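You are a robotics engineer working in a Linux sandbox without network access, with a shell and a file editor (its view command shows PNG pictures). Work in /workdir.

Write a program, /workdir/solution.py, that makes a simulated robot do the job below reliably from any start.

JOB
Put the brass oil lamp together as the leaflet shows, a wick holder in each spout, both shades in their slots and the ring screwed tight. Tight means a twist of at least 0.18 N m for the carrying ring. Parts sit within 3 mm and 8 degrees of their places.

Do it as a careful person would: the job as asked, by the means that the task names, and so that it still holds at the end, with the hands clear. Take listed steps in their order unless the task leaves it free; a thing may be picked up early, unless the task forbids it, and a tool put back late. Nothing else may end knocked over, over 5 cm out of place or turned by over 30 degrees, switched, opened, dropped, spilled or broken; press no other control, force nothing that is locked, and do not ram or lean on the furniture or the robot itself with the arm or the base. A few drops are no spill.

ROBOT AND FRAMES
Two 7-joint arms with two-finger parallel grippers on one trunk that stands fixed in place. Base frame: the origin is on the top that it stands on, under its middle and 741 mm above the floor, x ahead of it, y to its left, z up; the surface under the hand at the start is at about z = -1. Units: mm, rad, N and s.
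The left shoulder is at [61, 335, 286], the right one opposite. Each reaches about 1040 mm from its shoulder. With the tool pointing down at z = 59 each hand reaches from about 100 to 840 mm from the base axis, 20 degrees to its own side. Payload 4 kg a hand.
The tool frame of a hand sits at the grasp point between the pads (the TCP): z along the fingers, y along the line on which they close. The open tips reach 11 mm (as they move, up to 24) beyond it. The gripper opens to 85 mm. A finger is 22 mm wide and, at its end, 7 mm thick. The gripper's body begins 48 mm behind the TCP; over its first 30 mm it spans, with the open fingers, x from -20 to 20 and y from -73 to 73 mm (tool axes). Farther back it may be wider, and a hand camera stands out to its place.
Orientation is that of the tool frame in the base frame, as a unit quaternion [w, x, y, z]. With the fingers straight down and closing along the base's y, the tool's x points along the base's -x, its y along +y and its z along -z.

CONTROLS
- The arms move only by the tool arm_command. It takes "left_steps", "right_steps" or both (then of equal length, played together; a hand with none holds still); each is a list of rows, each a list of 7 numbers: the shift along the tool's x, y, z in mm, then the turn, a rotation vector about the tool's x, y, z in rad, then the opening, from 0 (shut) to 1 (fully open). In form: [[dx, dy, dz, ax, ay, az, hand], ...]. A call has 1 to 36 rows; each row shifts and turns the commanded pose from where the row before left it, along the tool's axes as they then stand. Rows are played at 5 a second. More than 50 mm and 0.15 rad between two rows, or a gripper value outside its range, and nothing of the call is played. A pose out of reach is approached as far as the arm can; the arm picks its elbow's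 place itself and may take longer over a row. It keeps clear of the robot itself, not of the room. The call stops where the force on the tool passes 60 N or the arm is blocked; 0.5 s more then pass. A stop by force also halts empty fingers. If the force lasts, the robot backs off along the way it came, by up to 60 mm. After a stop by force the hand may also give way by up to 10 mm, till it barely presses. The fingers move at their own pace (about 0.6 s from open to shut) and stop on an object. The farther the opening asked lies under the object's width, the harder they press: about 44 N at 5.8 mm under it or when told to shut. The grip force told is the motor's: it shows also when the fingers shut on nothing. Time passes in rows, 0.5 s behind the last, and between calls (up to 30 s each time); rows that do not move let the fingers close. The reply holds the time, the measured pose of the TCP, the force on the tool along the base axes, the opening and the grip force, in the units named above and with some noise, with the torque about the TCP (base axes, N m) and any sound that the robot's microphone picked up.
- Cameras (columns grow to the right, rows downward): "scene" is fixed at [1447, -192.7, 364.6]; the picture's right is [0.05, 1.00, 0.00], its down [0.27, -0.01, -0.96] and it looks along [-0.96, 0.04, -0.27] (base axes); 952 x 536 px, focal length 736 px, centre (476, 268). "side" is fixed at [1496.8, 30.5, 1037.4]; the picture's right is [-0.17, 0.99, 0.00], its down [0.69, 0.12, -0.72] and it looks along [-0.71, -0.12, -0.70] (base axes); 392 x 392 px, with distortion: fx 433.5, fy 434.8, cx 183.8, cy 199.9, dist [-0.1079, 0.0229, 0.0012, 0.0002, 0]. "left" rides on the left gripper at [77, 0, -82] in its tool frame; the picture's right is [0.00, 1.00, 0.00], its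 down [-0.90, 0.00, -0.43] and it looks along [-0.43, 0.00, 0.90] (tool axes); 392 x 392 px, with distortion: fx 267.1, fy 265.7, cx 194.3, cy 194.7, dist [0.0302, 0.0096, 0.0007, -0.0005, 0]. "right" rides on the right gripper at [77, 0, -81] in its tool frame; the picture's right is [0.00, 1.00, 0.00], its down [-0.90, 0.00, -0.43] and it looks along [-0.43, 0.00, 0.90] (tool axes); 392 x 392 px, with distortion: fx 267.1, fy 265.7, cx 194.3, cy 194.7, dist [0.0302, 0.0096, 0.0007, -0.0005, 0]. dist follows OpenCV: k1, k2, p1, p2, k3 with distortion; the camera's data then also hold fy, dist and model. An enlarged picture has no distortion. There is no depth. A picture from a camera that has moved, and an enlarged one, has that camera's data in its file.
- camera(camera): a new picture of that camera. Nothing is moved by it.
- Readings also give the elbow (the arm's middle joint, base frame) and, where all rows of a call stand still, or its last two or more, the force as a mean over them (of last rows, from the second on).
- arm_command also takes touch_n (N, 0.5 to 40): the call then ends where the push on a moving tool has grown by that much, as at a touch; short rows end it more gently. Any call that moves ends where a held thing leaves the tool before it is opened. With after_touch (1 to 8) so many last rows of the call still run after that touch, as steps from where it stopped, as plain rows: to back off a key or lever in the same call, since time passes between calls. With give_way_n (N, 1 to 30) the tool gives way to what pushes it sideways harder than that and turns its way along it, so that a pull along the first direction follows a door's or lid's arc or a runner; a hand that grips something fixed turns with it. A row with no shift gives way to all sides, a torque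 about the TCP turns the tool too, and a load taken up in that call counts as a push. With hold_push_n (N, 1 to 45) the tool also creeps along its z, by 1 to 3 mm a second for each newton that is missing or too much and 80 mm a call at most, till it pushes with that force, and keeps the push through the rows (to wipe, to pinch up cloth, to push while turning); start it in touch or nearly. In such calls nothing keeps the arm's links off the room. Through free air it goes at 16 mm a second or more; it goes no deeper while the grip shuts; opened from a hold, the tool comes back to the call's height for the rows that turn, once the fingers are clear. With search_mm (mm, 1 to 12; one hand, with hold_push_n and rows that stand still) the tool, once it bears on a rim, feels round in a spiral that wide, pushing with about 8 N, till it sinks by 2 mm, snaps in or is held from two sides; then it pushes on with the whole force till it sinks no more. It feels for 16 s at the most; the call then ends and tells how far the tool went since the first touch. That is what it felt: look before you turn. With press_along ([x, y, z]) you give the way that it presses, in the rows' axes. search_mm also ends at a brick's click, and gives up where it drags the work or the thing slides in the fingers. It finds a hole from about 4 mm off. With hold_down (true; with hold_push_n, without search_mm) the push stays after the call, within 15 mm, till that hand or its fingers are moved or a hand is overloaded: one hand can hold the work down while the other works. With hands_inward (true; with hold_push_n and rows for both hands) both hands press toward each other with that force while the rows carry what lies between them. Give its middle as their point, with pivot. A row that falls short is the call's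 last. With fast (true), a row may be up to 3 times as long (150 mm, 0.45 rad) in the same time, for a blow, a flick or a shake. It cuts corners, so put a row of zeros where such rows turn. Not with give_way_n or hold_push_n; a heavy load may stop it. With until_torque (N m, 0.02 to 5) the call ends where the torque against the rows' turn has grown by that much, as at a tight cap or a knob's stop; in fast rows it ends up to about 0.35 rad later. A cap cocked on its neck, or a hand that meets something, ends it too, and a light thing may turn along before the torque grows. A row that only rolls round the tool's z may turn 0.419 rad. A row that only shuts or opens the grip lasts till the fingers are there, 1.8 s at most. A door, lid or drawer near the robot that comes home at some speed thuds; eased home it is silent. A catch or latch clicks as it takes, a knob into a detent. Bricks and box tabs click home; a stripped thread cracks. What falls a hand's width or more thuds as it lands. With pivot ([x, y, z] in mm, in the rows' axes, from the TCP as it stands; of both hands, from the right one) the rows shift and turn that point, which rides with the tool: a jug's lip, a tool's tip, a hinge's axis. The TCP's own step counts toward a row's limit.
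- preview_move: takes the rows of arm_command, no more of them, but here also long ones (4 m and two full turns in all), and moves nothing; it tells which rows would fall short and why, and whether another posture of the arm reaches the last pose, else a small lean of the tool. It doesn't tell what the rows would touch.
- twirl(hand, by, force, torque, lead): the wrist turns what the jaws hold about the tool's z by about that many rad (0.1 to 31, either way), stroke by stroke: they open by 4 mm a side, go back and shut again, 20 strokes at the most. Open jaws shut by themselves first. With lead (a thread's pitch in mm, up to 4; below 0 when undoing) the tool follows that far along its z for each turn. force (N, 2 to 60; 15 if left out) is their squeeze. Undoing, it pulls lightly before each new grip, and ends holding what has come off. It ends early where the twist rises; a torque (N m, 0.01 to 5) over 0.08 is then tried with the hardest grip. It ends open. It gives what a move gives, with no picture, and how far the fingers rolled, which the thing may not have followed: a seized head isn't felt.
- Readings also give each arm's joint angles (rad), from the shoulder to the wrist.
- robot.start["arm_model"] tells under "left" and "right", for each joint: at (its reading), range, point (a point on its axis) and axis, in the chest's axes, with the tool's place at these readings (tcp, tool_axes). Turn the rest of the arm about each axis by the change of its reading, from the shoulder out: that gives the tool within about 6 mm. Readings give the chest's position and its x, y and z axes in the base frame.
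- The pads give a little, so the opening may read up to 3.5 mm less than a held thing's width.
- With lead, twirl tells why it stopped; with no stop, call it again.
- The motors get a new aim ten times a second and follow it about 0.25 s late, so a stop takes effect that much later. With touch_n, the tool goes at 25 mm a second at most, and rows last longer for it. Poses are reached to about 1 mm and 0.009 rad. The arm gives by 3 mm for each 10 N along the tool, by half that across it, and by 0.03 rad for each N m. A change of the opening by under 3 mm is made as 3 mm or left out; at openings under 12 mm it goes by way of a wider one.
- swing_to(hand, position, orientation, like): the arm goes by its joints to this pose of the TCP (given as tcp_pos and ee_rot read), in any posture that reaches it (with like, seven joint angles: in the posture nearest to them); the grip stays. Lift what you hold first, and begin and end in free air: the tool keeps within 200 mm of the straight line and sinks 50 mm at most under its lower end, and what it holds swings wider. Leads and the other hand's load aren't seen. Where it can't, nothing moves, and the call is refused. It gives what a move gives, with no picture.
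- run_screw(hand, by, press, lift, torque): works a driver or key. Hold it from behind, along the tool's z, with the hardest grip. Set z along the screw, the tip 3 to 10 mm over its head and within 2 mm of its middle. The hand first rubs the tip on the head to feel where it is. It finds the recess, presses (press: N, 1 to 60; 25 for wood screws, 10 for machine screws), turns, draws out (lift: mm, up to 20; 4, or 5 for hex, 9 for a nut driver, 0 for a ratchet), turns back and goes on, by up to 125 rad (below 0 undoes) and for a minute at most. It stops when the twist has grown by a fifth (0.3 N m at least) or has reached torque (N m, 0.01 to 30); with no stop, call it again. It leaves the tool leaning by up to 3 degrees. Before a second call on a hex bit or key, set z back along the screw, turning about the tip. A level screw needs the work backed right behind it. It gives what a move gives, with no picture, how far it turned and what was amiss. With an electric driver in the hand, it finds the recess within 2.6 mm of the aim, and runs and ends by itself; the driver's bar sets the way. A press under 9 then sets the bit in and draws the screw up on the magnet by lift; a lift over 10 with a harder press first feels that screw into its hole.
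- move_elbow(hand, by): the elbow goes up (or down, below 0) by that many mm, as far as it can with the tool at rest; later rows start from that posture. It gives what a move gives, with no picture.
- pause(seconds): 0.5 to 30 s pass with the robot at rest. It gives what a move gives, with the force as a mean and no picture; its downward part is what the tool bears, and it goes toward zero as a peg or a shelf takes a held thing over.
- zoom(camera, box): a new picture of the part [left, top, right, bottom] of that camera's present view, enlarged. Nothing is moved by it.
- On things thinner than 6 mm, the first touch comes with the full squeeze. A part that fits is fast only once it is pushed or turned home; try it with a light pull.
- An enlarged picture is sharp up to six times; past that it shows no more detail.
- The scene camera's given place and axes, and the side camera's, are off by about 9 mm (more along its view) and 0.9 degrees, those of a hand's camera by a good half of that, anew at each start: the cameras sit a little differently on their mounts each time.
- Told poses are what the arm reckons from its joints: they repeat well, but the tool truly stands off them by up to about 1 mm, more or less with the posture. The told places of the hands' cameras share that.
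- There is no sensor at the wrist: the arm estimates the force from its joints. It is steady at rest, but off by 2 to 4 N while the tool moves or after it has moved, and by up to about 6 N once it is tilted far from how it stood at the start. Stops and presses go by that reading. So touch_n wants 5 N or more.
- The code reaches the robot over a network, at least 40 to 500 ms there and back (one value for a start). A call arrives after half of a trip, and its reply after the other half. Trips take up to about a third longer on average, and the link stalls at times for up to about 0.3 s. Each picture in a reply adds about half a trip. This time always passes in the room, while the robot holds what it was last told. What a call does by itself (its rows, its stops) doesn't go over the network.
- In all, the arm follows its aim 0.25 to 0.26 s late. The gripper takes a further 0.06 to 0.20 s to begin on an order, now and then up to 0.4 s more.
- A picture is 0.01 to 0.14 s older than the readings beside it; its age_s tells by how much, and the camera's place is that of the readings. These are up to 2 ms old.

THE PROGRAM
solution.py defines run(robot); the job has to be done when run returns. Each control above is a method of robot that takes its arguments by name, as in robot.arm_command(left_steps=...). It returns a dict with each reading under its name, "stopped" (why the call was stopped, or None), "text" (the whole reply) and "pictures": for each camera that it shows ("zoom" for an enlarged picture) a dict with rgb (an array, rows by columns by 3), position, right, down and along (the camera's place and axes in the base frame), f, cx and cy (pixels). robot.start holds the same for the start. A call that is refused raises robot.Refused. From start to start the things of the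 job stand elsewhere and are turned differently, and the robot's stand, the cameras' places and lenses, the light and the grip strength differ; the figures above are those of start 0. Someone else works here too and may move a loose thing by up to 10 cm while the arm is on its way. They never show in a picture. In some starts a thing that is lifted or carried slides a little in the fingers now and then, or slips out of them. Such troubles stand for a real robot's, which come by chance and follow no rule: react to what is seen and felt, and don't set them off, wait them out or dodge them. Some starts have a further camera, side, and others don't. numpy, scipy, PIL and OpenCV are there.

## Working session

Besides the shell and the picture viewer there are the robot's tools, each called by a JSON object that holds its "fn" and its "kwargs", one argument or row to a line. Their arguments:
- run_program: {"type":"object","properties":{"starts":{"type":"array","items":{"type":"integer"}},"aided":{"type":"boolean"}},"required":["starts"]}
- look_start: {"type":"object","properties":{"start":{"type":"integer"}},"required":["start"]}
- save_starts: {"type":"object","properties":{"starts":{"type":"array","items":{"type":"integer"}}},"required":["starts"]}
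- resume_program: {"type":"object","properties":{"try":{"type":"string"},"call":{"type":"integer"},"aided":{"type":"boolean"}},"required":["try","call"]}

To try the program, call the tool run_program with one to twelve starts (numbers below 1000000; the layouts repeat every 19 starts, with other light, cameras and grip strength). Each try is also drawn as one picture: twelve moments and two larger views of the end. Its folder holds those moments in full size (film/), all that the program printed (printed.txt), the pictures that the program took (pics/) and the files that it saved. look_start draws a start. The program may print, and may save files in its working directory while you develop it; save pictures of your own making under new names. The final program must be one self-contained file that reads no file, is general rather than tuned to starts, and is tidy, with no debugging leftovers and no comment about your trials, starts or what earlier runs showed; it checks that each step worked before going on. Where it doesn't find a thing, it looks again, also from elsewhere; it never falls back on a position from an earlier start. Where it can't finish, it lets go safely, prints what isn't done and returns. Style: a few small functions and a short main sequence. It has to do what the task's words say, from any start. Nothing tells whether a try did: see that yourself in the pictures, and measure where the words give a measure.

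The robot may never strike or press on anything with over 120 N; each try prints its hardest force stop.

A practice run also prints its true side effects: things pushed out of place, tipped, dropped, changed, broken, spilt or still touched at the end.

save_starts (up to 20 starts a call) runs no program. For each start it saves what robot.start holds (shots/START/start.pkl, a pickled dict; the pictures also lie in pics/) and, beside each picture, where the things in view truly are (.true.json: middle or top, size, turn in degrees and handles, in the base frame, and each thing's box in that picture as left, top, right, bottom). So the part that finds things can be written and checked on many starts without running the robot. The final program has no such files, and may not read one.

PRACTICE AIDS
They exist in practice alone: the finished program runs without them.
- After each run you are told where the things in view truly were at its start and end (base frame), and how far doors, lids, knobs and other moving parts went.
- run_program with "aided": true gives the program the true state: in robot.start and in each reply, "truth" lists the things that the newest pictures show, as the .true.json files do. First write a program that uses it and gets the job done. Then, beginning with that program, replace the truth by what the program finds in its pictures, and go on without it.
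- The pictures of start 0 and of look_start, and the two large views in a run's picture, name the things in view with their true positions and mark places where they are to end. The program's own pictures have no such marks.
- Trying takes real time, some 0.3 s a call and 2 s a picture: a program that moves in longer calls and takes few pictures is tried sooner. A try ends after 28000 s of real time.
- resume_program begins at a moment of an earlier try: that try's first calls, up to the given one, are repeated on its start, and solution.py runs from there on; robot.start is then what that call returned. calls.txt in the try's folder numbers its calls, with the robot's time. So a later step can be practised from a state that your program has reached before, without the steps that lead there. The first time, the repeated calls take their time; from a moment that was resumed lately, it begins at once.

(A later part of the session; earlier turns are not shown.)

{"fn": "run_program", "kwargs": {
  "starts": [20,21,22,23,24,63,26,31,37,33,34,35]
}}

```text
start 20: the program ran to its end; ended at 1288 s after 842 calls; force stops 0; side effects: none; picture: runs/016_start20/film.png
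truly, at the start (base frame, mm): lamp foot middle [171.0, -132.0, 96.0], turned 90.0 degrees; vase turning middle [-2.0, -217.0, 12.0], turned -51.0 degrees; ball turning middle [198.0, 316.0, 1.0], turned 62.0 degrees; oil font middle [177.0, -419.0, 9.0], turned -84.0 degrees; wick holder middle [78.0, -53.0, 9.0], turned -162.0 degrees; wick holder middle [191.0, 261.0, 9.0], turned -110.0 degrees; wick holder middle [165.0, -2.0, 9.0], turned -158.0 degrees; wick holder middle [7.0, -88.0, 9.0], turned -37.0 degrees; font cover middle [286.0, -476.0, -2.0], turned 133.0 degrees; shade arm middle [315.0, -223.0, -3.0], turned -93.0 degrees; lamp shade middle [172.0, 85.0, 30.0], turned 107.0 degrees; lamp shade middle [152.0, 154.0, 30.0], turned 107.0 degrees; spool turning middle [244.0, 238.0, 11.0], turned 154.0 degrees; wooden collar middle [279.0, -53.0, -3.0], turned 21.0 degrees; carrying ring middle [305.0, 317.0, -1.0], turned -137.0 degrees
truly, at the end (base frame, mm): lamp foot middle [171.0, -132.0, 96.0], turned 90.0 degrees; vase turning middle [170.0, -132.0, 33.0], turned -65.0 degrees; ball turning middle [169.0, -132.0, 64.0], turned 47.0 degrees; oil font middle [170.0, -131.0, 92.0], turned -92.0 degrees; wick holder middle [216.0, -90.0, 111.0], turned -163.0 degrees; wick holder middle [125.0, -174.0, 111.0], turned -22.0 degrees; wick holder middle [213.0, -178.0, 111.0], turned 171.0 degrees; wick holder middle [128.0, -86.0, 111.0], turned 7.0 degrees; font cover middle [171.0, -131.0, 117.0], turned 117.0 degrees; shade arm middle [171.0, -131.0, 130.0], turned -93.0 degrees; lamp shade middle [175.0, -59.0, 160.0], turned 87.0 degrees; lamp shade middle [172.0, -203.0, 160.0], turned 87.0 degrees; spool turning middle [171.0, -131.0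, 156.0], turned -164.0 degrees; wooden collar middle [170.0, -132.0, 182.0], turned 33.0 degrees; carrying ring middle [171.0, -132.0, 216.0], turned -150.0 degrees
Setback: the shade is not as it was.
The lamp is put together.

start 21: the program ran to its end; ended at 1052 s after 706 calls; force stops 0; side effects: none; picture: runs/016_start21/film.png
truly, at the start (base frame, mm): lamp foot middle [434.0, -124.0, 101.0], turned -150.0 degrees; vase turning middle [804.0, -241.0, 17.0], turned -95.0 degrees; ball turning middle [282.0, 196.0, 6.0], turned 18.0 degrees; oil font middle [637.0, -129.0, 14.0], turned -38.0 degrees; wick holder middle [557.0, 26.0, 15.0], turned 52.0 degrees; wick holder middle [271.0, 269.0, 15.0], turned 36.0 degrees; wick holder middle [352.0, 4.0, 15.0], turned -91.0 degrees; wick holder middle [259.0, -124.0, 15.0], turned -14.0 degrees; font cover middle [410.0, 120.0, 3.0], turned 151.0 degrees; shade arm middle [706.0, -35.0, 2.0], turned 158.0 degrees; lamp shade middle [301.0, 89.0, 36.0], turned 147.0 degrees; lamp shade middle [241.0, 129.0, 36.0], turned 147.0 degrees; spool turning middle [253.0, -186.0, 16.0], turned 145.0 degrees; wooden collar middle [184.0, 299.0, 2.0], turned 160.0 degrees; carrying ring middle [498.0, 82.0, 4.0], turned 176.0 degrees; shade block middle [271.0, 109.0, 4.0], turned 147.0 degrees
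truly, at the end (base frame, mm): lamp foot middle [435.0, -123.0, 101.0], turned -150.0 degrees; vase turning middle [436.0, -124.0, 39.0], turned -96.0 degrees; ball turning middle [435.0, -124.0, 70.0], turned 72.0 degrees; oil font middle [435.0, -123.0, 98.0], turned 34.0 degrees; wick holder middle [497.0, -135.0, 117.0], turned 55.0 degrees; wick holder middle [423.0, -184.0, 117.0], turned 39.0 degrees; wick holder middle [374.0, -111.0, 117.0], turned -103.0 degrees; wick holder middle [447.0, -62.0, 117.0], turned -10.0 degrees; font cover middle [436.0, -123.0, 123.0], turned 171.0 degrees; shade arm middle [435.0, -123.0, 136.0], turned -146.0 degrees; lamp shade middle [495.0, -84.0, 166.0], turned -146.0 degrees; lamp shade middle [375.0, -164.0, 166.0], turned -146.0 degrees; spool turning middle [435.0, -123.0, 162.0], turned 148.0 degrees; wooden collar middle [435.0, -123.0, 188.0], turned 133.0 degrees; carrying ring middle [435.0, -123.0, 221.0], turned 148.0 degrees; oil lamp leaflet middle [644.0, -453.0, 129.0], turned 141.0 degrees
Setback: the shade arm is not in the hand.
The lamp is put together.

start 22: the program ran to its end; ended at 1057 s after 767 calls; force stops 0; side effects: none; picture: runs/016_start22/film.png
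truly, at the start (base frame, mm): lamp foot middle [544.0, -43.0, 103.0], turned 71.0 degrees; vase turning middle [419.0, -270.0, 19.0], turned -141.0 degrees; ball turning middle [497.0, -217.0, 8.0], turned -152.0 degrees; oil font middle [664.0, -387.0, 16.0], turned -113.0 degrees; wick holder middle [263.0, -41.0, 16.0], turned 31.0 degrees; wick holder middle [152.0, 162.0, 16.0], turned 36.0 degrees; wick holder middle [310.0, 241.0, 16.0], turned 160.0 degrees; wick holder middle [248.0, -111.0, 16.0], turned 125.0 degrees; font cover middle [784.0, -130.0, 5.0], turned 174.0 degrees; shade arm middle [696.0, -262.0, 4.0], turned 127.0 degrees; lamp shade middle [340.0, 40.0, 37.0], turned 175.0 degrees; lamp shade middle [269.0, 46.0, 37.0], turned 175.0 degrees; spool turning middle [367.0, -88.0, 18.0], turned 163.0 degrees; wooden collar middle [376.0, 104.0, 4.0], turned -136.0 degrees; carrying ring middle [192.0, 248.0, 6.0], turned -83.0 degrees; oil lamp leaflet middle [447.0, -476.0, 130.0], turned 142.0 degrees
truly, at the end (base frame, mm): lamp foot middle [545.0, -43.0, 103.0], turned 71.0 degrees; vase turning middle [544.0, -43.0, 41.0], turned -135.0 degrees; ball turning middle [545.0, -43.0, 72.0], turned -174.0 degrees; oil font middle [545.0, -42.0, 100.0], turned -109.0 degrees; wick holder middle [600.0, -15.0, 118.0], turned 29.0 degrees; wick holder middle [518.0, 13.0, 118.0], turned 17.0 degrees; wick holder middle [490.0, -70.0, 118.0], turned 172.0 degrees; wick holder middle [572.0, -98.0, 118.0], turned 108.0 degrees; font cover middle [545.0, -42.0, 125.0], turned 177.0 degrees; shade arm middle [545.0, -42.0, 138.0], turned -108.0 degrees; lamp shade middle [522.0, -111.0, 167.0], turned -109.0 degrees; lamp shade middle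 [568.0, 25.0, 167.0], turned -108.0 degrees; spool turning middle [544.0, -42.0, 164.0], turned 145.0 degrees; wooden collar middle [545.0, -43.0, 190.0], turned -139.0 degrees; carrying ring middle [545.0, -43.0, 223.0], turned -154.0 degrees; oil lamp leaflet middle [447.0, -476.0, 130.0], turned 142.0 degrees
Setback: the font cover is not in the hand.
The lamp is put together.

start 23: the program ran to its end; ended at 1147 s after 677 calls; force stops 0; side effects: none; picture: runs/016_start23/film.png
truly, at the start (base frame, mm): lamp foot middle [557.0, -281.0, 102.0], turned -157.0 degrees; vase turning middle [699.0, -213.0, 18.0], turned -97.0 degrees; ball turning middle [502.0, 5.0, 7.0], turned -21.0 degrees; oil font middle [716.0, -464.0, 15.0], turned -3.0 degrees; wick holder middle [301.0, 122.0, 15.0], turned -168.0 degrees; wick holder middle [364.0, 100.0, 15.0], turned 22.0 degrees; wick holder middle [290.0, -168.0, 15.0], turned -8.0 degrees; wick holder middle [378.0, 154.0, 15.0], turned -70.0 degrees; font cover middle [365.0, -243.0, 4.0], turned -177.0 degrees; shade arm middle [848.0, -279.0, 3.0], turned 154.0 degrees; lamp shade middle [258.0, 21.0, 36.0], turned 130.0 degrees; lamp shade middle [211.0, 76.0, 36.0], turned 130.0 degrees; spool turning middle [449.0, -69.0, 17.0], turned -60.0 degrees; wooden collar middle [257.0, 196.0, 3.0], turned -56.0 degrees; carrying ring middle [390.0, -135.0, 5.0], turned -76.0 degrees; oil lamp leaflet middle [358.0, -496.0, 129.0], turned 145.0 degrees
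truly, at the end (base frame, mm): lamp foot middle [557.0, -280.0, 102.0], turned -157.0 degrees; vase turning middle [557.0, -279.0, 40.0], turned -115.0 degrees; ball turning middle [558.0, -280.0, 71.0], turned -23.0 degrees; oil font middle [558.0, -280.0, 99.0], turned 23.0 degrees; wick holder middle [615.0, -303.0, 117.0], turned -160.0 degrees; wick holder middle [500.0, -257.0, 117.0], turned 16.0 degrees; wick holder middle [581.0, -222.0, 117.0], turned 2.0 degrees; wick holder middle [535.0, -337.0, 117.0], turned -62.0 degrees; font cover middle [558.0, -281.0, 123.0], turned 177.0 degrees; shade arm middle [558.0, -280.0, 136.0], turned -159.0 degrees; lamp shade middle [491.0, -306.0, 166.0], turned -159.0 degrees; lamp shade middle [625.0, -255.0, 166.0], turned -159.0 degrees; spool turning middle [558.0, -281.0, 162.0], turned -54.0 degrees; wooden collar middle [558.0, -280.0, 188.0], turned -50.0 degrees; carrying ring middle [557.0, -280.0, 222.0], turned -39.0 degrees; oil lamp leaflet middle [358.0, -496.0, 129.0], turned 145.0 degrees
The lamp is put together.

start 24: the program ran to its end; ended at 921 s after 747 calls; force stops 0; side effects: none; picture: runs/016_start24/film.png
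truly, at the start (base frame, mm): lamp foot middle [352.0, -408.0, 101.0], turned 26.0 degrees; vase turning middle [586.0, -523.0, 17.0], turned -96.0 degrees; ball turning middle [102.0, -152.0, 6.0], turned 19.0 degrees; oil font middle [486.0, -599.0, 14.0], turned 46.0 degrees; wick holder middle [322.0, 24.0, 15.0], turned 111.0 degrees; wick holder middle [348.0, 77.0, 15.0], turned -30.0 degrees; wick holder middle [481.0, -149.0, 15.0], turned 84.0 degrees; wick holder middle [395.0, 83.0, 15.0], turned -155.0 degrees; font cover middle [357.0, -95.0, 3.0], turned -9.0 degrees; shade arm middle [478.0, -249.0, 2.0], turned 114.0 degrees; lamp shade middle [223.0, 22.0, 36.0], turned 129.0 degrees; lamp shade middle [177.0, 77.0, 36.0], turned 129.0 degrees; spool turning middle [384.0, -199.0, 16.0], turned -28.0 degrees; wooden collar middle [109.0, -210.0, 2.0], turned -134.0 degrees; carrying ring middle [290.0, 151.0, 4.0], turned -10.0 degrees; oil lamp leaflet middle [203.0, -593.0, 129.0], turned 125.0 degrees
truly, at the end (base frame, mm): lamp foot middle [354.0, -409.0, 101.0], turned 26.0 degrees; vase turning middle [354.0, -409.0, 39.0], turned -110.0 degrees; ball turning middle [354.0, -409.0, 70.0], turned 90.0 degrees; oil font middle [354.0, -408.0, 98.0], turned 26.0 degrees; wick holder middle [334.0, -467.0, 117.0], turned 110.0 degrees; wick holder middle [296.0, -388.0, 117.0], turned -35.0 degrees; wick holder middle [374.0, -350.0, 117.0], turned 94.0 degrees; wick holder middle [412.0, -429.0, 117.0], turned -159.0 degrees; font cover middle [354.0, -408.0, 123.0], turned 1.0 degrees; shade arm middle [354.0, -409.0, 136.0], turned 27.0 degrees; lamp shade middle [419.0, -377.0, 166.0], turned -153.0 degrees; lamp shade middle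 [290.0, -442.0, 166.0], turned 26.0 degrees; spool turning middle [354.0, -409.0, 162.0], turned -31.0 degrees; wooden collar middle [354.0, -410.0, 188.0], turned -123.0 degrees; carrying ring middle [354.0, -409.0, 221.0], turned -25.0 degrees; oil lamp leaflet middle [203.0, -593.0, 129.0], turned 125.0 degrees
Setback: the left hand did not get through.
The lamp is put together.

start 63: the program ran to its end; ended at 1607 s after 1750 calls; force stops 0; side effects: none; picture: runs/016_start63/film.png
truly, at the start (base frame, mm): lamp foot middle [364.0, -155.0, 98.0], turned -36.0 degrees; vase turning middle [577.0, -18.0, 14.0], turned -81.0 degrees; ball turning middle [6.0, 123.0, 3.0], turned -93.0 degrees; oil font middle [670.0, -306.0, 11.0], turned 38.0 degrees; wick holder middle [91.0, -48.0, 1.0], turned 164.0 degrees; wick holder middle [290.0, -24.0, 12.0], turned 58.0 degrees; wick holder middle [454.0, -65.0, 12.0], turned 57.0 degrees; wick holder middle [326.0, 166.0, 12.0], turned -43.0 degrees; font cover middle [502.0, -242.0, 0.0], turned 10.0 degrees; shade arm middle [697.0, -123.0, -1.0], turned -20.0 degrees; lamp shade middle [263.0, 64.0, 33.0], turned 144.0 degrees; lamp shade middle [205.0, 106.0, 33.0], turned 144.0 degrees; spool turning middle [389.0, 6.0, 13.0], turned 145.0 degrees; wooden collar middle [35.0, 182.0, -1.0], turned 38.0 degrees; carrying ring middle [260.0, 198.0, 1.0], turned 164.0 degrees; oil lamp leaflet middle [458.0, -507.0, 126.0], turned 149.0 degrees
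truly, at the end (base frame, mm): lamp foot middle [364.0, -155.0, 98.0], turned -36.0 degrees; vase turning middle [365.0, -156.0, 36.0], turned -94.0 degrees; ball turning middle [364.0, -154.0, 67.0], turned -113.0 degrees; oil font middle [364.0, -155.0, 95.0], turned -35.0 degrees; wick holder middle [91.0, -48.0, 1.0], turned 164.0 degrees; wick holder middle [375.0, -217.0, 114.0], turned 98.0 degrees; wick holder middle [425.0, -145.0, 114.0], turned 82.0 degrees; wick holder middle [353.0, -95.0, 114.0], turned -52.0 degrees; font cover middle [502.0, -242.0, 0.0], turned 10.0 degrees; shade arm middle [697.0, -123.0, -1.0], turned -20.0 degrees; lamp shade middle [263.0, 64.0, 33.0], turned 144.0 degrees; lamp shade middle [205.0, 106.0, 33.0], turned 144.0 degrees; spool turning middle [389.0, 6.0, 13.0], turned 145.0 degrees; wooden collar middle [35.0, 182.0, -1.0], turned 38.0 degrees; carrying ring middle [260.0, 198.0, 1.0], turned 164.0 degrees; oil lamp leaflet middle [458.0, -507.0, 126.0], turned 149.0 degrees
Setback: the font is no longer there.
Setback: the wick holder cannot be taken where it is.
Setback: the wick holder cannot be taken where it is.
Setback: the wick holder cannot be taken where it is.
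Setback: the wick holder cannot be taken where it is.
Setback: the wick holder cannot be taken where it is.
Setback: the wick holder cannot be taken where it is.
Setback: the wick holder cannot be taken where it is.
Setback: the wick holder cannot be taken where it is.
Setback: the wick holder cannot be taken where it is.
Setback: the wick holder cannot be taken where it is.
Setback: the wick holder cannot be taken where it is.
Not fitted: wick holder, font cover, shade arm, spool, collar, carrying ring, shade, shade.

start 26: the program ran to its end; ended at 1165 s after 710 calls; force stops 0; side effects: none; picture: runs/016_start26/film.png
truly, at the start (base frame, mm): lamp foot middle [535.0, -120.0, 104.0], turned -65.0 degrees; vase turning middle [361.0, -16.0, 20.0], turned -75.0 degrees; ball turning middle [394.0, 64.0, 9.0], turned 101.0 degrees; oil font middle [666.0, -237.0, 17.0], turned -150.0 degrees; wick holder middle [66.0, 40.0, 17.0], turned 30.0 degrees; wick holder middle [222.0, 67.0, 17.0], turned 63.0 degrees; wick holder middle [319.0, 74.0, 17.0], turned 77.0 degrees; wick holder middle [213.0, -52.0, 17.0], turned -129.0 degrees; font cover middle [467.0, 149.0, 6.0], turned 89.0 degrees; shade arm middle [578.0, -363.0, 5.0], turned -62.0 degrees; lamp shade middle [253.0, 142.0, 38.0], turned 138.0 degrees; lamp shade middle [199.0, 190.0, 38.0], turned 138.0 degrees; spool turning middle [405.0, -71.0, 19.0], turned 25.0 degrees; wooden collar middle [88.0, 242.0, 5.0], turned -8.0 degrees; carrying ring middle [364.0, 166.0, 7.0], turned -29.0 degrees; oil lamp leaflet middle [415.0, -500.0, 131.0], turned 141.0 degrees
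truly, at the end (base frame, mm): lamp foot middle [535.0, -120.0, 104.0], turned -65.0 degrees; vase turning middle [534.0, -120.0, 42.0], turned -84.0 degrees; ball turning middle [535.0, -120.0, 73.0], turned 125.0 degrees; oil font middle [535.0, -119.0, 101.0], turned -66.0 degrees; wick holder middle [477.0, -97.0, 119.0], turned 129.0 degrees; wick holder middle [593.0, -141.0, 119.0], turned 87.0 degrees; wick holder middle [557.0, -62.0, 119.0], turned -136.0 degrees; font cover middle [535.0, -119.0, 126.0], turned 99.0 degrees; shade arm middle [535.0, -120.0, 139.0], turned -66.0 degrees; lamp shade middle [509.0, -53.0, 168.0], turned 114.0 degrees; lamp shade middle [569.0, -184.0, 168.0], turned 114.0 degrees; spool turning middle [535.0, -120.0, 165.0], turned 17.0 degrees; wooden collar middle [535.0, -120.0, 191.0], turned -45.0 degrees; carrying ring middle [535.0, -120.0, 224.0], turned -124.0 degrees; oil lamp leaflet middle [415.0, -500.0, 131.0], turned 141.0 degrees
The lamp is put together.

start 31: the program ran to its end; ended at 904 s after 682 calls; force stops 0; side effects: none; picture: runs/016_start31/film.png
truly, at the start (base frame, mm): lamp foot middle [429.0, -133.0, 103.0], turned 129.0 degrees; vase turning middle [593.0, -163.0, 19.0], turned -92.0 degrees; ball turning middle [341.0, -39.0, 8.0], turned -130.0 degrees; oil font middle [514.0, -301.0, 16.0], turned 73.0 degrees; wick holder middle [247.0, 158.0, 17.0], turned 153.0 degrees; wick holder middle [262.0, 235.0, 17.0], turned 163.0 degrees; wick holder middle [245.0, -45.0, 17.0], turned -132.0 degrees; wick holder middle [322.0, -101.0, 17.0], turned -42.0 degrees; font cover middle [706.0, -280.0, 5.0], turned 47.0 degrees; shade arm middle [565.0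, -411.0, 4.0], turned 43.0 degrees; lamp shade middle [389.0, 80.0, 38.0], turned 131.0 degrees; lamp shade middle [342.0, 134.0, 38.0], turned 131.0 degrees; spool turning middle [345.0, -288.0, 18.0], turned -173.0 degrees; wooden collar middle [124.0, 255.0, 4.0], turned 79.0 degrees; carrying ring middle [177.0, 126.0, 6.0], turned 62.0 degrees; oil lamp leaflet middle [299.0, -520.0, 131.0], turned 133.0 degrees
truly, at the end (base frame, mm): lamp foot middle [430.0, -134.0, 103.0], turned 129.0 degrees; vase turning middle [430.0, -134.0, 41.0], turned -120.0 degrees; ball turning middle [430.0, -134.0, 72.0], turned -134.0 degrees; oil font middle [430.0, -134.0, 100.0], turned 129.0 degrees; wick holder middle [369.0, -127.0, 119.0], turned 148.0 degrees; wick holder middle [424.0, -196.0, 119.0], turned 159.0 degrees; wick holder middle [436.0, -72.0, 119.0], turned -153.0 degrees; wick holder middle [491.0, -140.0, 119.0], turned -33.0 degrees; font cover middle [430.0, -134.0, 125.0], turned 26.0 degrees; shade arm middle [430.0, -134.0, 138.0], turned 127.0 degrees; lamp shade middle [474.0, -191.0, 168.0], turned 127.0 degrees; lamp shade middle [387.0, -77.0, 168.0], turned 128.0 degrees; spool turning middle [430.0, -133.0, 164.0], turned 180.0 degrees; wooden collar middle [430.0, -133.0, 190.0], turned 57.0 degrees; carrying ring middle [430.0, -134.0, 223.0], turned 73.0 degrees; oil lamp leaflet middle [299.0, -520.0, 131.0], turned 133.0 degrees
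The lamp is put together.

start 37: the program ran to its end; ended at 884 s after 709 calls; force stops 0; side effects: none; picture: runs/016_start37/film.png
truly, at the start (base frame, mm): lamp foot middle [378.0, -207.0, 100.0], turned 107.0 degrees; vase turning middle [496.0, -354.0, 16.0], turned 163.0 degrees; ball turning middle [302.0, 9.0, 5.0], turned -153.0 degrees; oil font middle [549.0, -494.0, 13.0], turned 81.0 degrees; wick holder middle [304.0, 116.0, 13.0], turned -46.0 degrees; wick holder middle [328.0, -57.0, 13.0], turned -111.0 degrees; wick holder middle [236.0, -223.0, 13.0], turned -74.0 degrees; wick holder middle [281.0, -77.0, 13.0], turned -113.0 degrees; font cover middle [583.0, -201.0, 2.0], turned -90.0 degrees; shade arm middle [728.0, -432.0, 1.0], turned 167.0 degrees; lamp shade middle [221.0, 67.0, 34.0], turned 158.0 degrees; lamp shade middle [155.0, 95.0, 34.0], turned 158.0 degrees; spool turning middle [249.0, 159.0, 15.0], turned 7.0 degrees; wooden collar middle [473.0, -86.0, 1.0], turned -144.0 degrees; carrying ring middle [390.0, 14.0, 3.0], turned 30.0 degrees; oil lamp leaflet middle [331.0, -597.0, 127.0], turned 139.0 degrees
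truly, at the end (base frame, mm): lamp foot middle [378.0, -206.0, 100.0], turned 106.0 degrees; vase turning middle [377.0, -206.0, 38.0], turned 145.0 degrees; ball turning middle [377.0, -206.0, 69.0], turned -123.0 degrees; oil font middle [378.0, -206.0, 97.0], turned 105.0 degrees; wick holder middle [409.0, -152.0, 115.0], turned -91.0 degrees; wick holder middle [324.0, -176.0, 115.0], turned -110.0 degrees; wick holder middle [433.0, -237.0, 115.0], turned -90.0 degrees; wick holder middle [348.0, -260.0, 115.0], turned -138.0 degrees; font cover middle [378.0, -207.0, 122.0], turned -89.0 degrees; shade arm middle [378.0, -206.0, 135.0], turned 107.0 degrees; lamp shade middle [357.0, -137.0, 164.0], turned 107.0 degrees; lamp shade middle [398.0, -275.0, 164.0], turned 107.0 degrees; spool turning middle [378.0, -206.0, 161.0], turned 24.0 degrees; wooden collar middle [377.0, -206.0, 187.0], turned -142.0 degrees; carrying ring middle [378.0, -206.0, 220.0], turned 44.0 degrees; oil lamp leaflet middle [331.0, -597.0, 127.0], turned 139.0 degrees
Setback: the font is not in the hand.
The lamp is put together.

start 33: the program ran to its end; ended at 1006 s after 774 calls; force stops 0; side effects: none; picture: runs/016_start33/film.png
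truly, at the start (base frame, mm): lamp foot middle [326.0, -198.0, 103.0], turned 120.0 degrees; vase turning middle [366.0, -368.0, 19.0], turned 66.0 degrees; ball turning middle [344.0, -58.0, 8.0], turned -69.0 degrees; oil font middle [460.0, -525.0, 16.0], turned 62.0 degrees; wick holder middle [253.0, -6.0, 17.0], turned -124.0 degrees; wick holder middle [115.0, 227.0, 17.0], turned 77.0 degrees; wick holder middle [272.0, -91.0, 17.0], turned 5.0 degrees; wick holder middle [189.0, -179.0, 17.0], turned -88.0 degrees; font cover middle [445.0, -345.0, 5.0], turned -176.0 degrees; shade arm middle [562.0, -266.0, 4.0], turned 121.0 degrees; lamp shade middle [223.0, 65.0, 38.0], turned 128.0 degrees; lamp shade middle [179.0, 122.0, 38.0], turned 128.0 degrees; spool turning middle [221.0, -246.0, 18.0], turned 24.0 degrees; wooden collar middle [268.0, 106.0, 4.0], turned 23.0 degrees; carrying ring middle [342.0, 27.0, 6.0], turned 9.0 degrees; oil lamp leaflet middle [229.0, -583.0, 131.0], turned 129.0 degrees
truly, at the end (base frame, mm): lamp foot middle [327.0, -198.0, 103.0], turned 119.0 degrees; vase turning middle [326.0, -198.0, 41.0], turned 89.0 degrees; ball turning middle [326.0, -198.0, 72.0], turned -53.0 degrees; oil font middle [326.0, -198.0, 100.0], turned 119.0 degrees; wick holder middle [267.0, -181.0, 119.0], turned -109.0 degrees; wick holder middle [343.0, -139.0, 119.0], turned 78.0 degrees; wick holder middle [386.0, -215.0, 119.0], turned 34.0 degrees; wick holder middle [310.0, -258.0, 119.0], turned -108.0 degrees; font cover middle [327.0, -198.0, 125.0], turned -178.0 degrees; shade arm middle [327.0, -197.0, 138.0], turned 118.0 degrees; lamp shade middle [293.0, -135.0, 168.0], turned 119.0 degrees; lamp shade middle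 [361.0, -261.0, 168.0], turned 118.0 degrees; spool turning middle [327.0, -198.0, 164.0], turned 23.0 degrees; wooden collar middle [327.0, -198.0, 190.0], turned 38.0 degrees; carrying ring middle [327.0, -198.0, 223.0], turned 54.0 degrees; oil lamp leaflet middle [229.0, -583.0, 131.0], turned 129.0 degrees
The lamp is put together.

start 34: the program ran to its end; ended at 985 s after 697 calls; force stops 0; side effects: none; picture: runs/016_start34/film.png
truly, at the start (base frame, mm): lamp foot middle [426.0, -154.0, 104.0], turned 142.0 degrees; vase turning middle [840.0, -209.0, 20.0], turned 154.0 degrees; ball turning middle [374.0, -27.0, 9.0], turned 29.0 degrees; oil font middle [601.0, -230.0, 17.0], turned 146.0 degrees; wick holder middle [277.0, -200.0, 17.0], turned 74.0 degrees; wick holder middle [49.0, 197.0, 17.0], turned 160.0 degrees; wick holder middle [161.0, -169.0, 17.0], turned 130.0 degrees; wick holder middle [125.0, -58.0, 17.0], turned -22.0 degrees; font cover middle [635.0, -68.0, 6.0], turned -37.0 degrees; shade arm middle [768.0, -319.0, 5.0], turned -42.0 degrees; lamp shade middle [289.0, 5.0, 38.0], turned 143.0 degrees; lamp shade middle [232.0, 48.0, 38.0], turned 143.0 degrees; spool turning middle [201.0, 166.0, 19.0], turned -18.0 degrees; wooden collar middle [511.0, 59.0, 5.0], turned 104.0 degrees; carrying ring middle [334.0, 114.0, 7.0], turned -133.0 degrees; oil lamp leaflet middle [405.0, -464.0, 132.0], turned 153.0 degrees
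truly, at the end (base frame, mm): lamp foot middle [427.0, -154.0, 104.0], turned 141.0 degrees; vase turning middle [428.0, -154.0, 42.0], turned 132.0 degrees; ball turning middle [426.0, -154.0, 73.0], turned 37.0 degrees; oil font middle [427.0, -154.0, 101.0], turned 141.0 degrees; wick holder middle [364.0, -161.0, 119.0], turned 81.0 degrees; wick holder middle [488.0, -147.0, 119.0], turned -179.0 degrees; wick holder middle [433.0, -215.0, 119.0], turned 152.0 degrees; wick holder middle [420.0, -92.0, 119.0], turned -31.0 degrees; font cover middle [427.0, -155.0, 126.0], turned -31.0 degrees; shade arm middle [427.0, -154.0, 139.0], turned -38.0 degrees; lamp shade middle [370.0, -109.0, 168.0], turned 143.0 degrees; lamp shade middle [480.0, -197.0, 166.0], turned 143.0 degrees; spool turning middle [427.0, -155.0, 165.0], turned -11.0 degrees; wooden collar middle [427.0, -154.0, 191.0], turned 112.0 degrees; carrying ring middle [427.0, -154.0, 224.0], turned 80.0 degrees; oil lamp leaflet middle [405.0, -464.0, 132.0], turned 153.0 degrees
Setback: the collar is not in the hand.
Setback: the shade is not in the hand.
The lamp is put together.

start 35: the program ran to its end; ended at 966 s after 706 calls; force stops 0; side effects: none; picture: runs/016_start35/film.png
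truly, at the start (base frame, mm): lamp foot middle [440.0, -117.0, 98.0], turned 19.0 degrees; vase turning middle [494.0, -341.0, 14.0], turned -72.0 degrees; ball turning middle [259.0, -60.0, 3.0], turned -157.0 degrees; oil font middle [537.0, -509.0, 11.0], turned 69.0 degrees; wick holder middle [302.0, 191.0, 12.0], turned 155.0 degrees; wick holder middle [517.0, -12.0, 12.0], turned -37.0 degrees; wick holder middle [291.0, -177.0, 12.0], turned 51.0 degrees; wick holder middle [354.0, 88.0, 12.0], turned -7.0 degrees; font cover middle [520.0, -231.0, 0.0], turned 64.0 degrees; shade arm middle [665.0, -277.0, -1.0], turned -34.0 degrees; lamp shade middle [272.0, 82.0, 33.0], turned 146.0 degrees; lamp shade middle [212.0, 122.0, 33.0], turned 146.0 degrees; spool turning middle [215.0, -230.0, 13.0], turned 56.0 degrees; wooden collar middle [429.0, 72.0, -1.0], turned -123.0 degrees; carrying ring middle [222.0, 298.0, 1.0], turned -81.0 degrees; oil lamp leaflet middle [295.0, -572.0, 126.0], turned 139.0 degrees
truly, at the end (base frame, mm): lamp foot middle [441.0, -116.0, 98.0], turned 19.0 degrees; vase turning middle [442.0, -116.0, 36.0], turned -64.0 degrees; ball turning middle [441.0, -117.0, 67.0], turned -124.0 degrees; oil font middle [441.0, -116.0, 95.0], turned -161.0 degrees; wick holder middle [468.0, -61.0, 114.0], turned 144.0 degrees; wick holder middle [414.0, -172.0, 114.0], turned -32.0 degrees; wick holder middle [386.0, -90.0, 114.0], turned 41.0 degrees; wick holder middle [497.0, -143.0, 114.0], turned -3.0 degrees; font cover middle [441.0, -117.0, 120.0], turned 84.0 degrees; shade arm middle [441.0, -116.0, 133.0], turned 16.0 degrees; lamp shade middle [371.0, -136.0, 163.0], turned -164.0 degrees; lamp shade middle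 [510.0, -96.0, 163.0], turned -164.0 degrees; spool turning middle [441.0, -115.0, 159.0], turned 57.0 degrees; wooden collar middle [441.0, -116.0, 185.0], turned -122.0 degrees; carrying ring middle [441.0, -116.0, 218.0], turned -47.0 degrees; oil lamp leaflet middle [295.0, -572.0, 126.0], turned 139.0 degrees
The lamp is put together.
```

```bash
cd /workdir; ls runs/016_start20; grep -c leant runs/016*/out.txt | tr '\n' ' '; for s in 20 26 34 33; do echo == $s; grep -E "sits shade (True|False)" runs/016_start$s/out.txt | cut -c1-110; done
```

```text
calls.txt
film
film.png
log.pkl
out.txt
pics
printed.txt
solution.py
runs/016_start20/out.txt:0 runs/016_start21/out.txt:0 runs/016_start22/out.txt:0 runs/016_start23/out.txt:0 runs/016_start24/out.txt:0 runs/016_start26/out.txt:0 runs/016_start31/out.txt:0 runs/016_start33/out.txt:0 runs/016_start34/out.txt:0 runs/016_start35/out.txt:0 runs/016_start37/out.txt:0 runs/016_start63/out.txt:0 == 20
   sits shade True [ 1.06 -0.97  1.02] [-0.24  0.3   0.03]  pic 116 q [0.8  0.79 0.79 0.78 0.6  0.57 0.46]
   sits shade False [0.73 1.44 1.  ] [-0.27  3.4   0.16]  pic 146 q [0.63 0.6  0.57 0.51 0.53 0.46 0.49]
   sits shade False [-2.58  7.32 -0.25] [ 0.85  0.79 -2.1 ]  pic 147 q [0.37 0.37 0.35 0.24 0.43 0.29 0.65]
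   sits shade False [ 2.42  7.13 -0.12] [ 4.15 -3.15 -2.91]  pic 148 q [0.39 0.33 0.37 0.39 0.49 0.39 0.53]
   sits shade False [-1.87  5.71 -0.58] [ 3.6  -0.4  -0.91]  pic 149 q [0.29 0.45 0.39 0.3  0.6  0.25 0.63]
   sits shade True [-1.89 -0.43 -0.28] [ 2.36  0.4  -5.64]  pic 150 q [0.72 0.55 0.55 0.34 0.8  0.27 0.56]
   sits shade True [ 1.6  -1.47  0.33] [ 0.7  -0.08 -0.42]  pic 155 q [0.94 0.95 0.95 0.94 0.7  0.39 0.51]
   sits shade True [-2.17 -0.91  0.1 ] [ 2.8   0.58 -5.76]  pic 156 q [0.44 0.78 0.45 0.44 0.7  0.31 0.71]
== 26
   sits shade True [ 0.88 -1.38  0.62] [ 1.87 -0.16  3.83]  pic 91 q [0.48 0.44 0.53 0.67 0.47 0.59 0.62]
   sits shade True [-0.2  -3.05  0.93] [1.79 0.13 5.07]  pic 95 q [0.39 0.4  0.41 0.29 0.68 0.31 0.75]
   sits shade False [0. 0. 0.] [0. 0. 0.]  pic 100 q [0. 0. 0. 0. 0. 0. 0.]
   sits shade True [ 1.29 -5.78 -0.27] [ 4.65 -0.8   2.95]  pic 101 q [0.58 0.43 0.4  0.27 0.62 0.3  0.67]
   sits shade True [-1.76 -5.26 -0.15] [-3.3   0.74  3.61]  pic 103 q [0.42 0.4  0.42 0.35 0.3  0.73 0.25]
== 34
   sits shade True [ 0.24 -1.2   1.07] [ 0.18 -0.04 -3.52]  pic 84 q [0.87 0.85 0.61 0.66 0.44 0.47 0.44]
   sits shade True [-0.6  -1.06 -0.18] [-0.79  1.74 -0.3 ]  pic 91 q [0.78 0.65 0.78 0.63 0.61 0.56 0.57]
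   sits shade True [0.02 3.29 0.21] [-1.88 -0.5  -0.28]  pic 96 q [0.93 0.93 0.92 0.96 0.84 0.74 0.7 ]
   sits shade True [ 0.97 -0.91 -0.25] [-0.87 -1.01 -0.12]  pic 97 q [0.69 0.67 0.79 0.68 0.61 0.64 0.57]
== 33
   sits shade True [ 0.46  0.33 -0.22] [ 0.15 -0.4   0.77]  pic 127 q [0.87 0.85 0.83 0.52 0.55 0.51 0.57]
   sits shade True [ 0.32 -0.08 -0.29] [-0.35 -0.74 -0.34]  pic 131 q [0.93 0.91 0.92 0.9  0.85 0.53 0.24]
   sits shade False [0. 0. 0.] [-0.  0.  0.]  pic 136 q [0. 0. 0. 0. 0. 0. 0.]
   sits shade True [ 0.24 -0.15  0.05] [-0.86 -0.74  0.44]  pic 137 q [0.96 0.95 0.95 0.91 0.92 0.44 0.49]
   sits shade True [-1.32 -0.72  0.24] [ 0.77  0.11 -0.28]  pic 140 q [0.91 0.91 0.89 0.85 0.9  0.65 0.44]
```

```bash
cd /workdir && awk '/^== shade \[/{f=1} f' runs/016_start26/out.txt | sed -E 's/ +/ /g; s/\[ /[/g; s/ \]/]/g; s/ q \[.*\]//; s/([0-9]\.[0-9])[0-9]/\1/g' | cut -c1-170 | head -70
```

```text
== shade [251.4 141.8 4.5] [138.1 -0.6 0.6] cpu 100 call 626
 plans 85
#630 t1059.2 follow r [422.5 -14.1 263.] [88.0 -0.1 -180.] w 16.4 F [1.8, -1.1, 0.1] Mz 0.0
#632 t1061.7 follow r [337.1 63.5 206.1] [113.2 -0.6 -179.8] w 16.4 F [1.6, -0.7, -1.1] Mz 0.1
#634 t1064.5 follow r [253. 141.5 149.5] [138.1 -0.7 -179.1] w 16.4 F [1.0, -0.5, -0.5] Mz -0.0
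#636 t1066.0 follow r [254.3 142.1 135.9] [138.0 -0.4 -179.5] w 16.4 F [1.2, -0.5, -0.3] Mz 0.1
 plan shade fit 5 right take [138.1 0.6] leave [114.6 0.] w 3 [0. -0. 56.5]
#639 t1070.0 take r [241.6 129.8 103.8] [138.3 -0.4 168.4] w 16.4 F [0.3, 1.2, -0.5] Mz 0.1
#641 t1073.2 take r [247.1 134.7 59.3] [138.8 -0.5 168.4] w 16.4 F [1.3, 0.6, 0.8] Mz 0.1
#642 t1074.5 stay r [247. 134.6 59.6] [138.8 -0.4 168.3] w 2.8 F [1.1, 0.3, 1.1] Mz 0.1
#643 t1077.1 take r [237.9 125.4 133.8] [138.3 -0.5 168.2] w 2.8 F [0.4, -0.3, -2.1] Mz 0.0
 took [253.5 143.2 4.3] [138.5 -0.3 -11.7] pic 88
#646 t1080.2 follow r [373.5 30. 134.3] [126.8 -0.1 174.0] w 2.8 F [0.3, -0.8, -1.4] Mz 0.1
#648 t1083.1 follow r [483. -46.9 234.3] [117.2 -0.2 178.6] w 2.8 F [1.0, -0.9, -1.5] Mz -0.0
#650 t1084.9 follow r [510.4 -64.8 215.2] [115.0 0.1 -179.8] w 2.8 F [0.4, 0.1, -0.9] Mz 0.0
 in hand moved [0.5 0.4 -0.6] [0.0 -0.0 0.3] pic 89
 seat [505.6 -53.9 133.4] [-65.5 0. 0.] moved [1.3 0.3] 0.2 pic 90
#654 t1088.6 settle r [506.2 -55.4 205.9] [115.0 -0.3 179.9] w 2.8 F [0.4, -0.3, -0.8] Mz 0.1
#655 t1089.7 settle r [505.7 -54.5 206.2] [115.0 -0.3 179.9] w 2.8 F [0.0, -0.3, -1.0] Mz 0.1
#656 t1090.8 settle r [505.7 -54.5 206.2] [115.0 -0.3 179.9] w 2.8 F [-0.1, -0.3, -1.0] Mz 0.1
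#657 t1092.0 settle r [506.9 -54.5 206.9] [115.0 -0.3 179.9] w 2.8 F [-0.6, -0.1, -0.9] Mz 0.1
#658 t1094.1 lower r [506.2 -54.5 195.] [115.1 -0.3 -179.7] w 2.8 F [-2.1, 0.3, 0.2] Mz 0.0
#659 t1095.9 lower r [506.2 -54.7 190.5] [115.1 -0.3 -179.9] w 2.8 F [-1.7, 0.0, 0.3] Mz 0.1
 home True [-0.1 0.1 1.3]
#660 t1097.2 stay r [507. -54.9 190.7] [115.1 -0.4 179.9] w 16.0 F [0.3, 0.4, -0.1] Mz 0.1
#662 t1099.8 let_go r [507.1 -55.2 266.3] [115.1 -0.4 179.9] w 16.0 F [0.9, 0.1, -1.8] Mz 0.0
 sits shade True [0.8 -1.3 0.6] [1.8 -0.1 3.8] pic 91
== shade [197.9 189.4 4.5] [138.5 -0.2 0.3] cpu 103 call 663
 plans 44
#667 t1104.9 follow r [352.9 67.2 209.5] [126.7 -0.2 -180.] w 16.0 F [2.3, -1.6, -1.3] Mz 0.0
#669 t1108.0 follow r [199.2 189.3 145.9] [138.5 -0.6 -179.5] w 16.0 F [1.0, -0.7, -0.6] Mz -0.0
#671 t1110.3 follow r [198.8 190. 135.8] [138.6 -0.2 -179.7] w 16.0 F [1.2, -1.1, -0.6] Mz 0.1
 plan shade fit 5 right take [138.5 0.2] leave [114.4 0.] w 3 [0. -0. 56.5]
#674 t1113.3 take r [199.1 190.5 105.3] [138.5 0.1 -179.4] w 16.0 F [1.0, 0.0, 0.5] Mz 0.0
#676 t1116.5 take r [199.1 189.9 60.9] [138.5 -0.3 -179.0] w 16.0 F [-0.1, 0.8, -0.7] Mz 0.1
#677 t1118.0 stay r [199.1 190. 61.4] [138.5 -0.2 -179.1] w 3.2 F [-0.1, 0.9, -0.5] Mz 0.1
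#678 t1120.4 take r [198.9 190.5 136.3] [138.5 -0.2 -179.1] w 3.2 F [2.2, -0.8, -0.6] Mz 0.0
 took [198.3 189.8 4.5] [138.4 -0.1 0.7] pic 92
#681 t1124.2 follow r [347.3 35.7 136.] [128.8 -0.2 -179.4] w 3.2 F [-0.8, -0.3, -0.4] Mz 0.0
#683 t1127.1 follow r [458.9 -80.7 257.] [121.6 0.1 -179.5] w 3.2 F [0.0, 0.8, 0.3] Mz 0.1
#685 t1130.5 follow r [570. -195.8 215.4] [114.4 -0.1 179.8] w 3.2 F [2.3, -0.2, -0.9] Mz 0.0
 in hand moved [0.2 -0.1 -0.2] [0.1 0.0 -0.4] pic 93
 seat [565.1 -185.3 133.4] [-65.6 0. 0.] moved [-0.1 -0.3] 0.1 pic 94
#689 t1134.2 settle r [565.1 -185.7 207.3] [113.9 -0.1 179.9] w 3.2 F [0.6, -0.1, -1.7] Mz 0.0
#690 t1136.3 lower r [565.2 -185.3 197.2] [113.9 -0.2 -179.9] w 3.2 F [-0.4, 0.6, -0.6] Mz 0.1
#691 t1138.2 lower r [565.5 -185.1 191.9] [113.9 -0.2 -179.9] w 3.2 F [0.4, 1.0, -0.9] Mz 0.1
 home True [0.0 0.8 1.8]
#692 t1139.6 stay r [565.4 -185.1 191.9] [113.9 -0.2 -179.9] w 16.0 F [0.4, 0.6, -0.3] Mz 0.1
#694 t1142.5 let_go r [565.3 -186. 266.5] [113.9 -0.2 179.8] w 16.0 F [1.1, -0.7, -2.0] Mz -0.0
 sits shade True [-0.2 -3.0 0.9] [1.7 0.1 5.0] pic 95
 sits wick holder True [0.6 -0.0 0.7] [2.7 -0.4 0.5] pic 96
 sits wick holder True [0.5 0.3 0.7] [0.0 -0.8 0.3] pic 97
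 sits wick holder False [-0.2 -0.4 0.1] [-0.1 -0.5 -0.4] pic 98
 sits wick holder True [-0.6 0.2 0.2] [-0.0 -0.6 0.3] pic 99
 sits shade False [0. 0. 0.] [0. 0. 0.] pic 100
 sits shade True [1.2 -5.7 -0.2] [4.6 -0.8 2.9] pic 101
#704 t1154.4 follow r [615.5 -151.8 317.9] [66.3 -7.3 -179.6] w 16.0 F [0.8, -0.1, -0.7] Mz -0.0
#706 t1158.0 follow r [666.3 -119.7 360.1] [19.4 -15.1 179.9] w 16.0 F [0.8, -0.2, -2.1] Mz 0.0
#707 t1159.8 stay r [666. -119.9 359.6] [19.4 -15.1 179.9] w 85.2 F [0.5, -0.1, -1.2] Mz 0.0
 sits wick holder True [0.0 -0.1 0.3] [-0.0 -0.2 0.5] pic 102
 sits shade True [-1.7 -5.2 -0.1] [-3.3 0.7 3.6] pic 103
#710 t1165.2 swing r [379.5 -560.5 380.4] [-29.9 -0.0 -179.7] w 85.2 F [0.5, -0.4, 0.3] Mz 0.0
The lamp is put together.
real 1862 cpu 109
```

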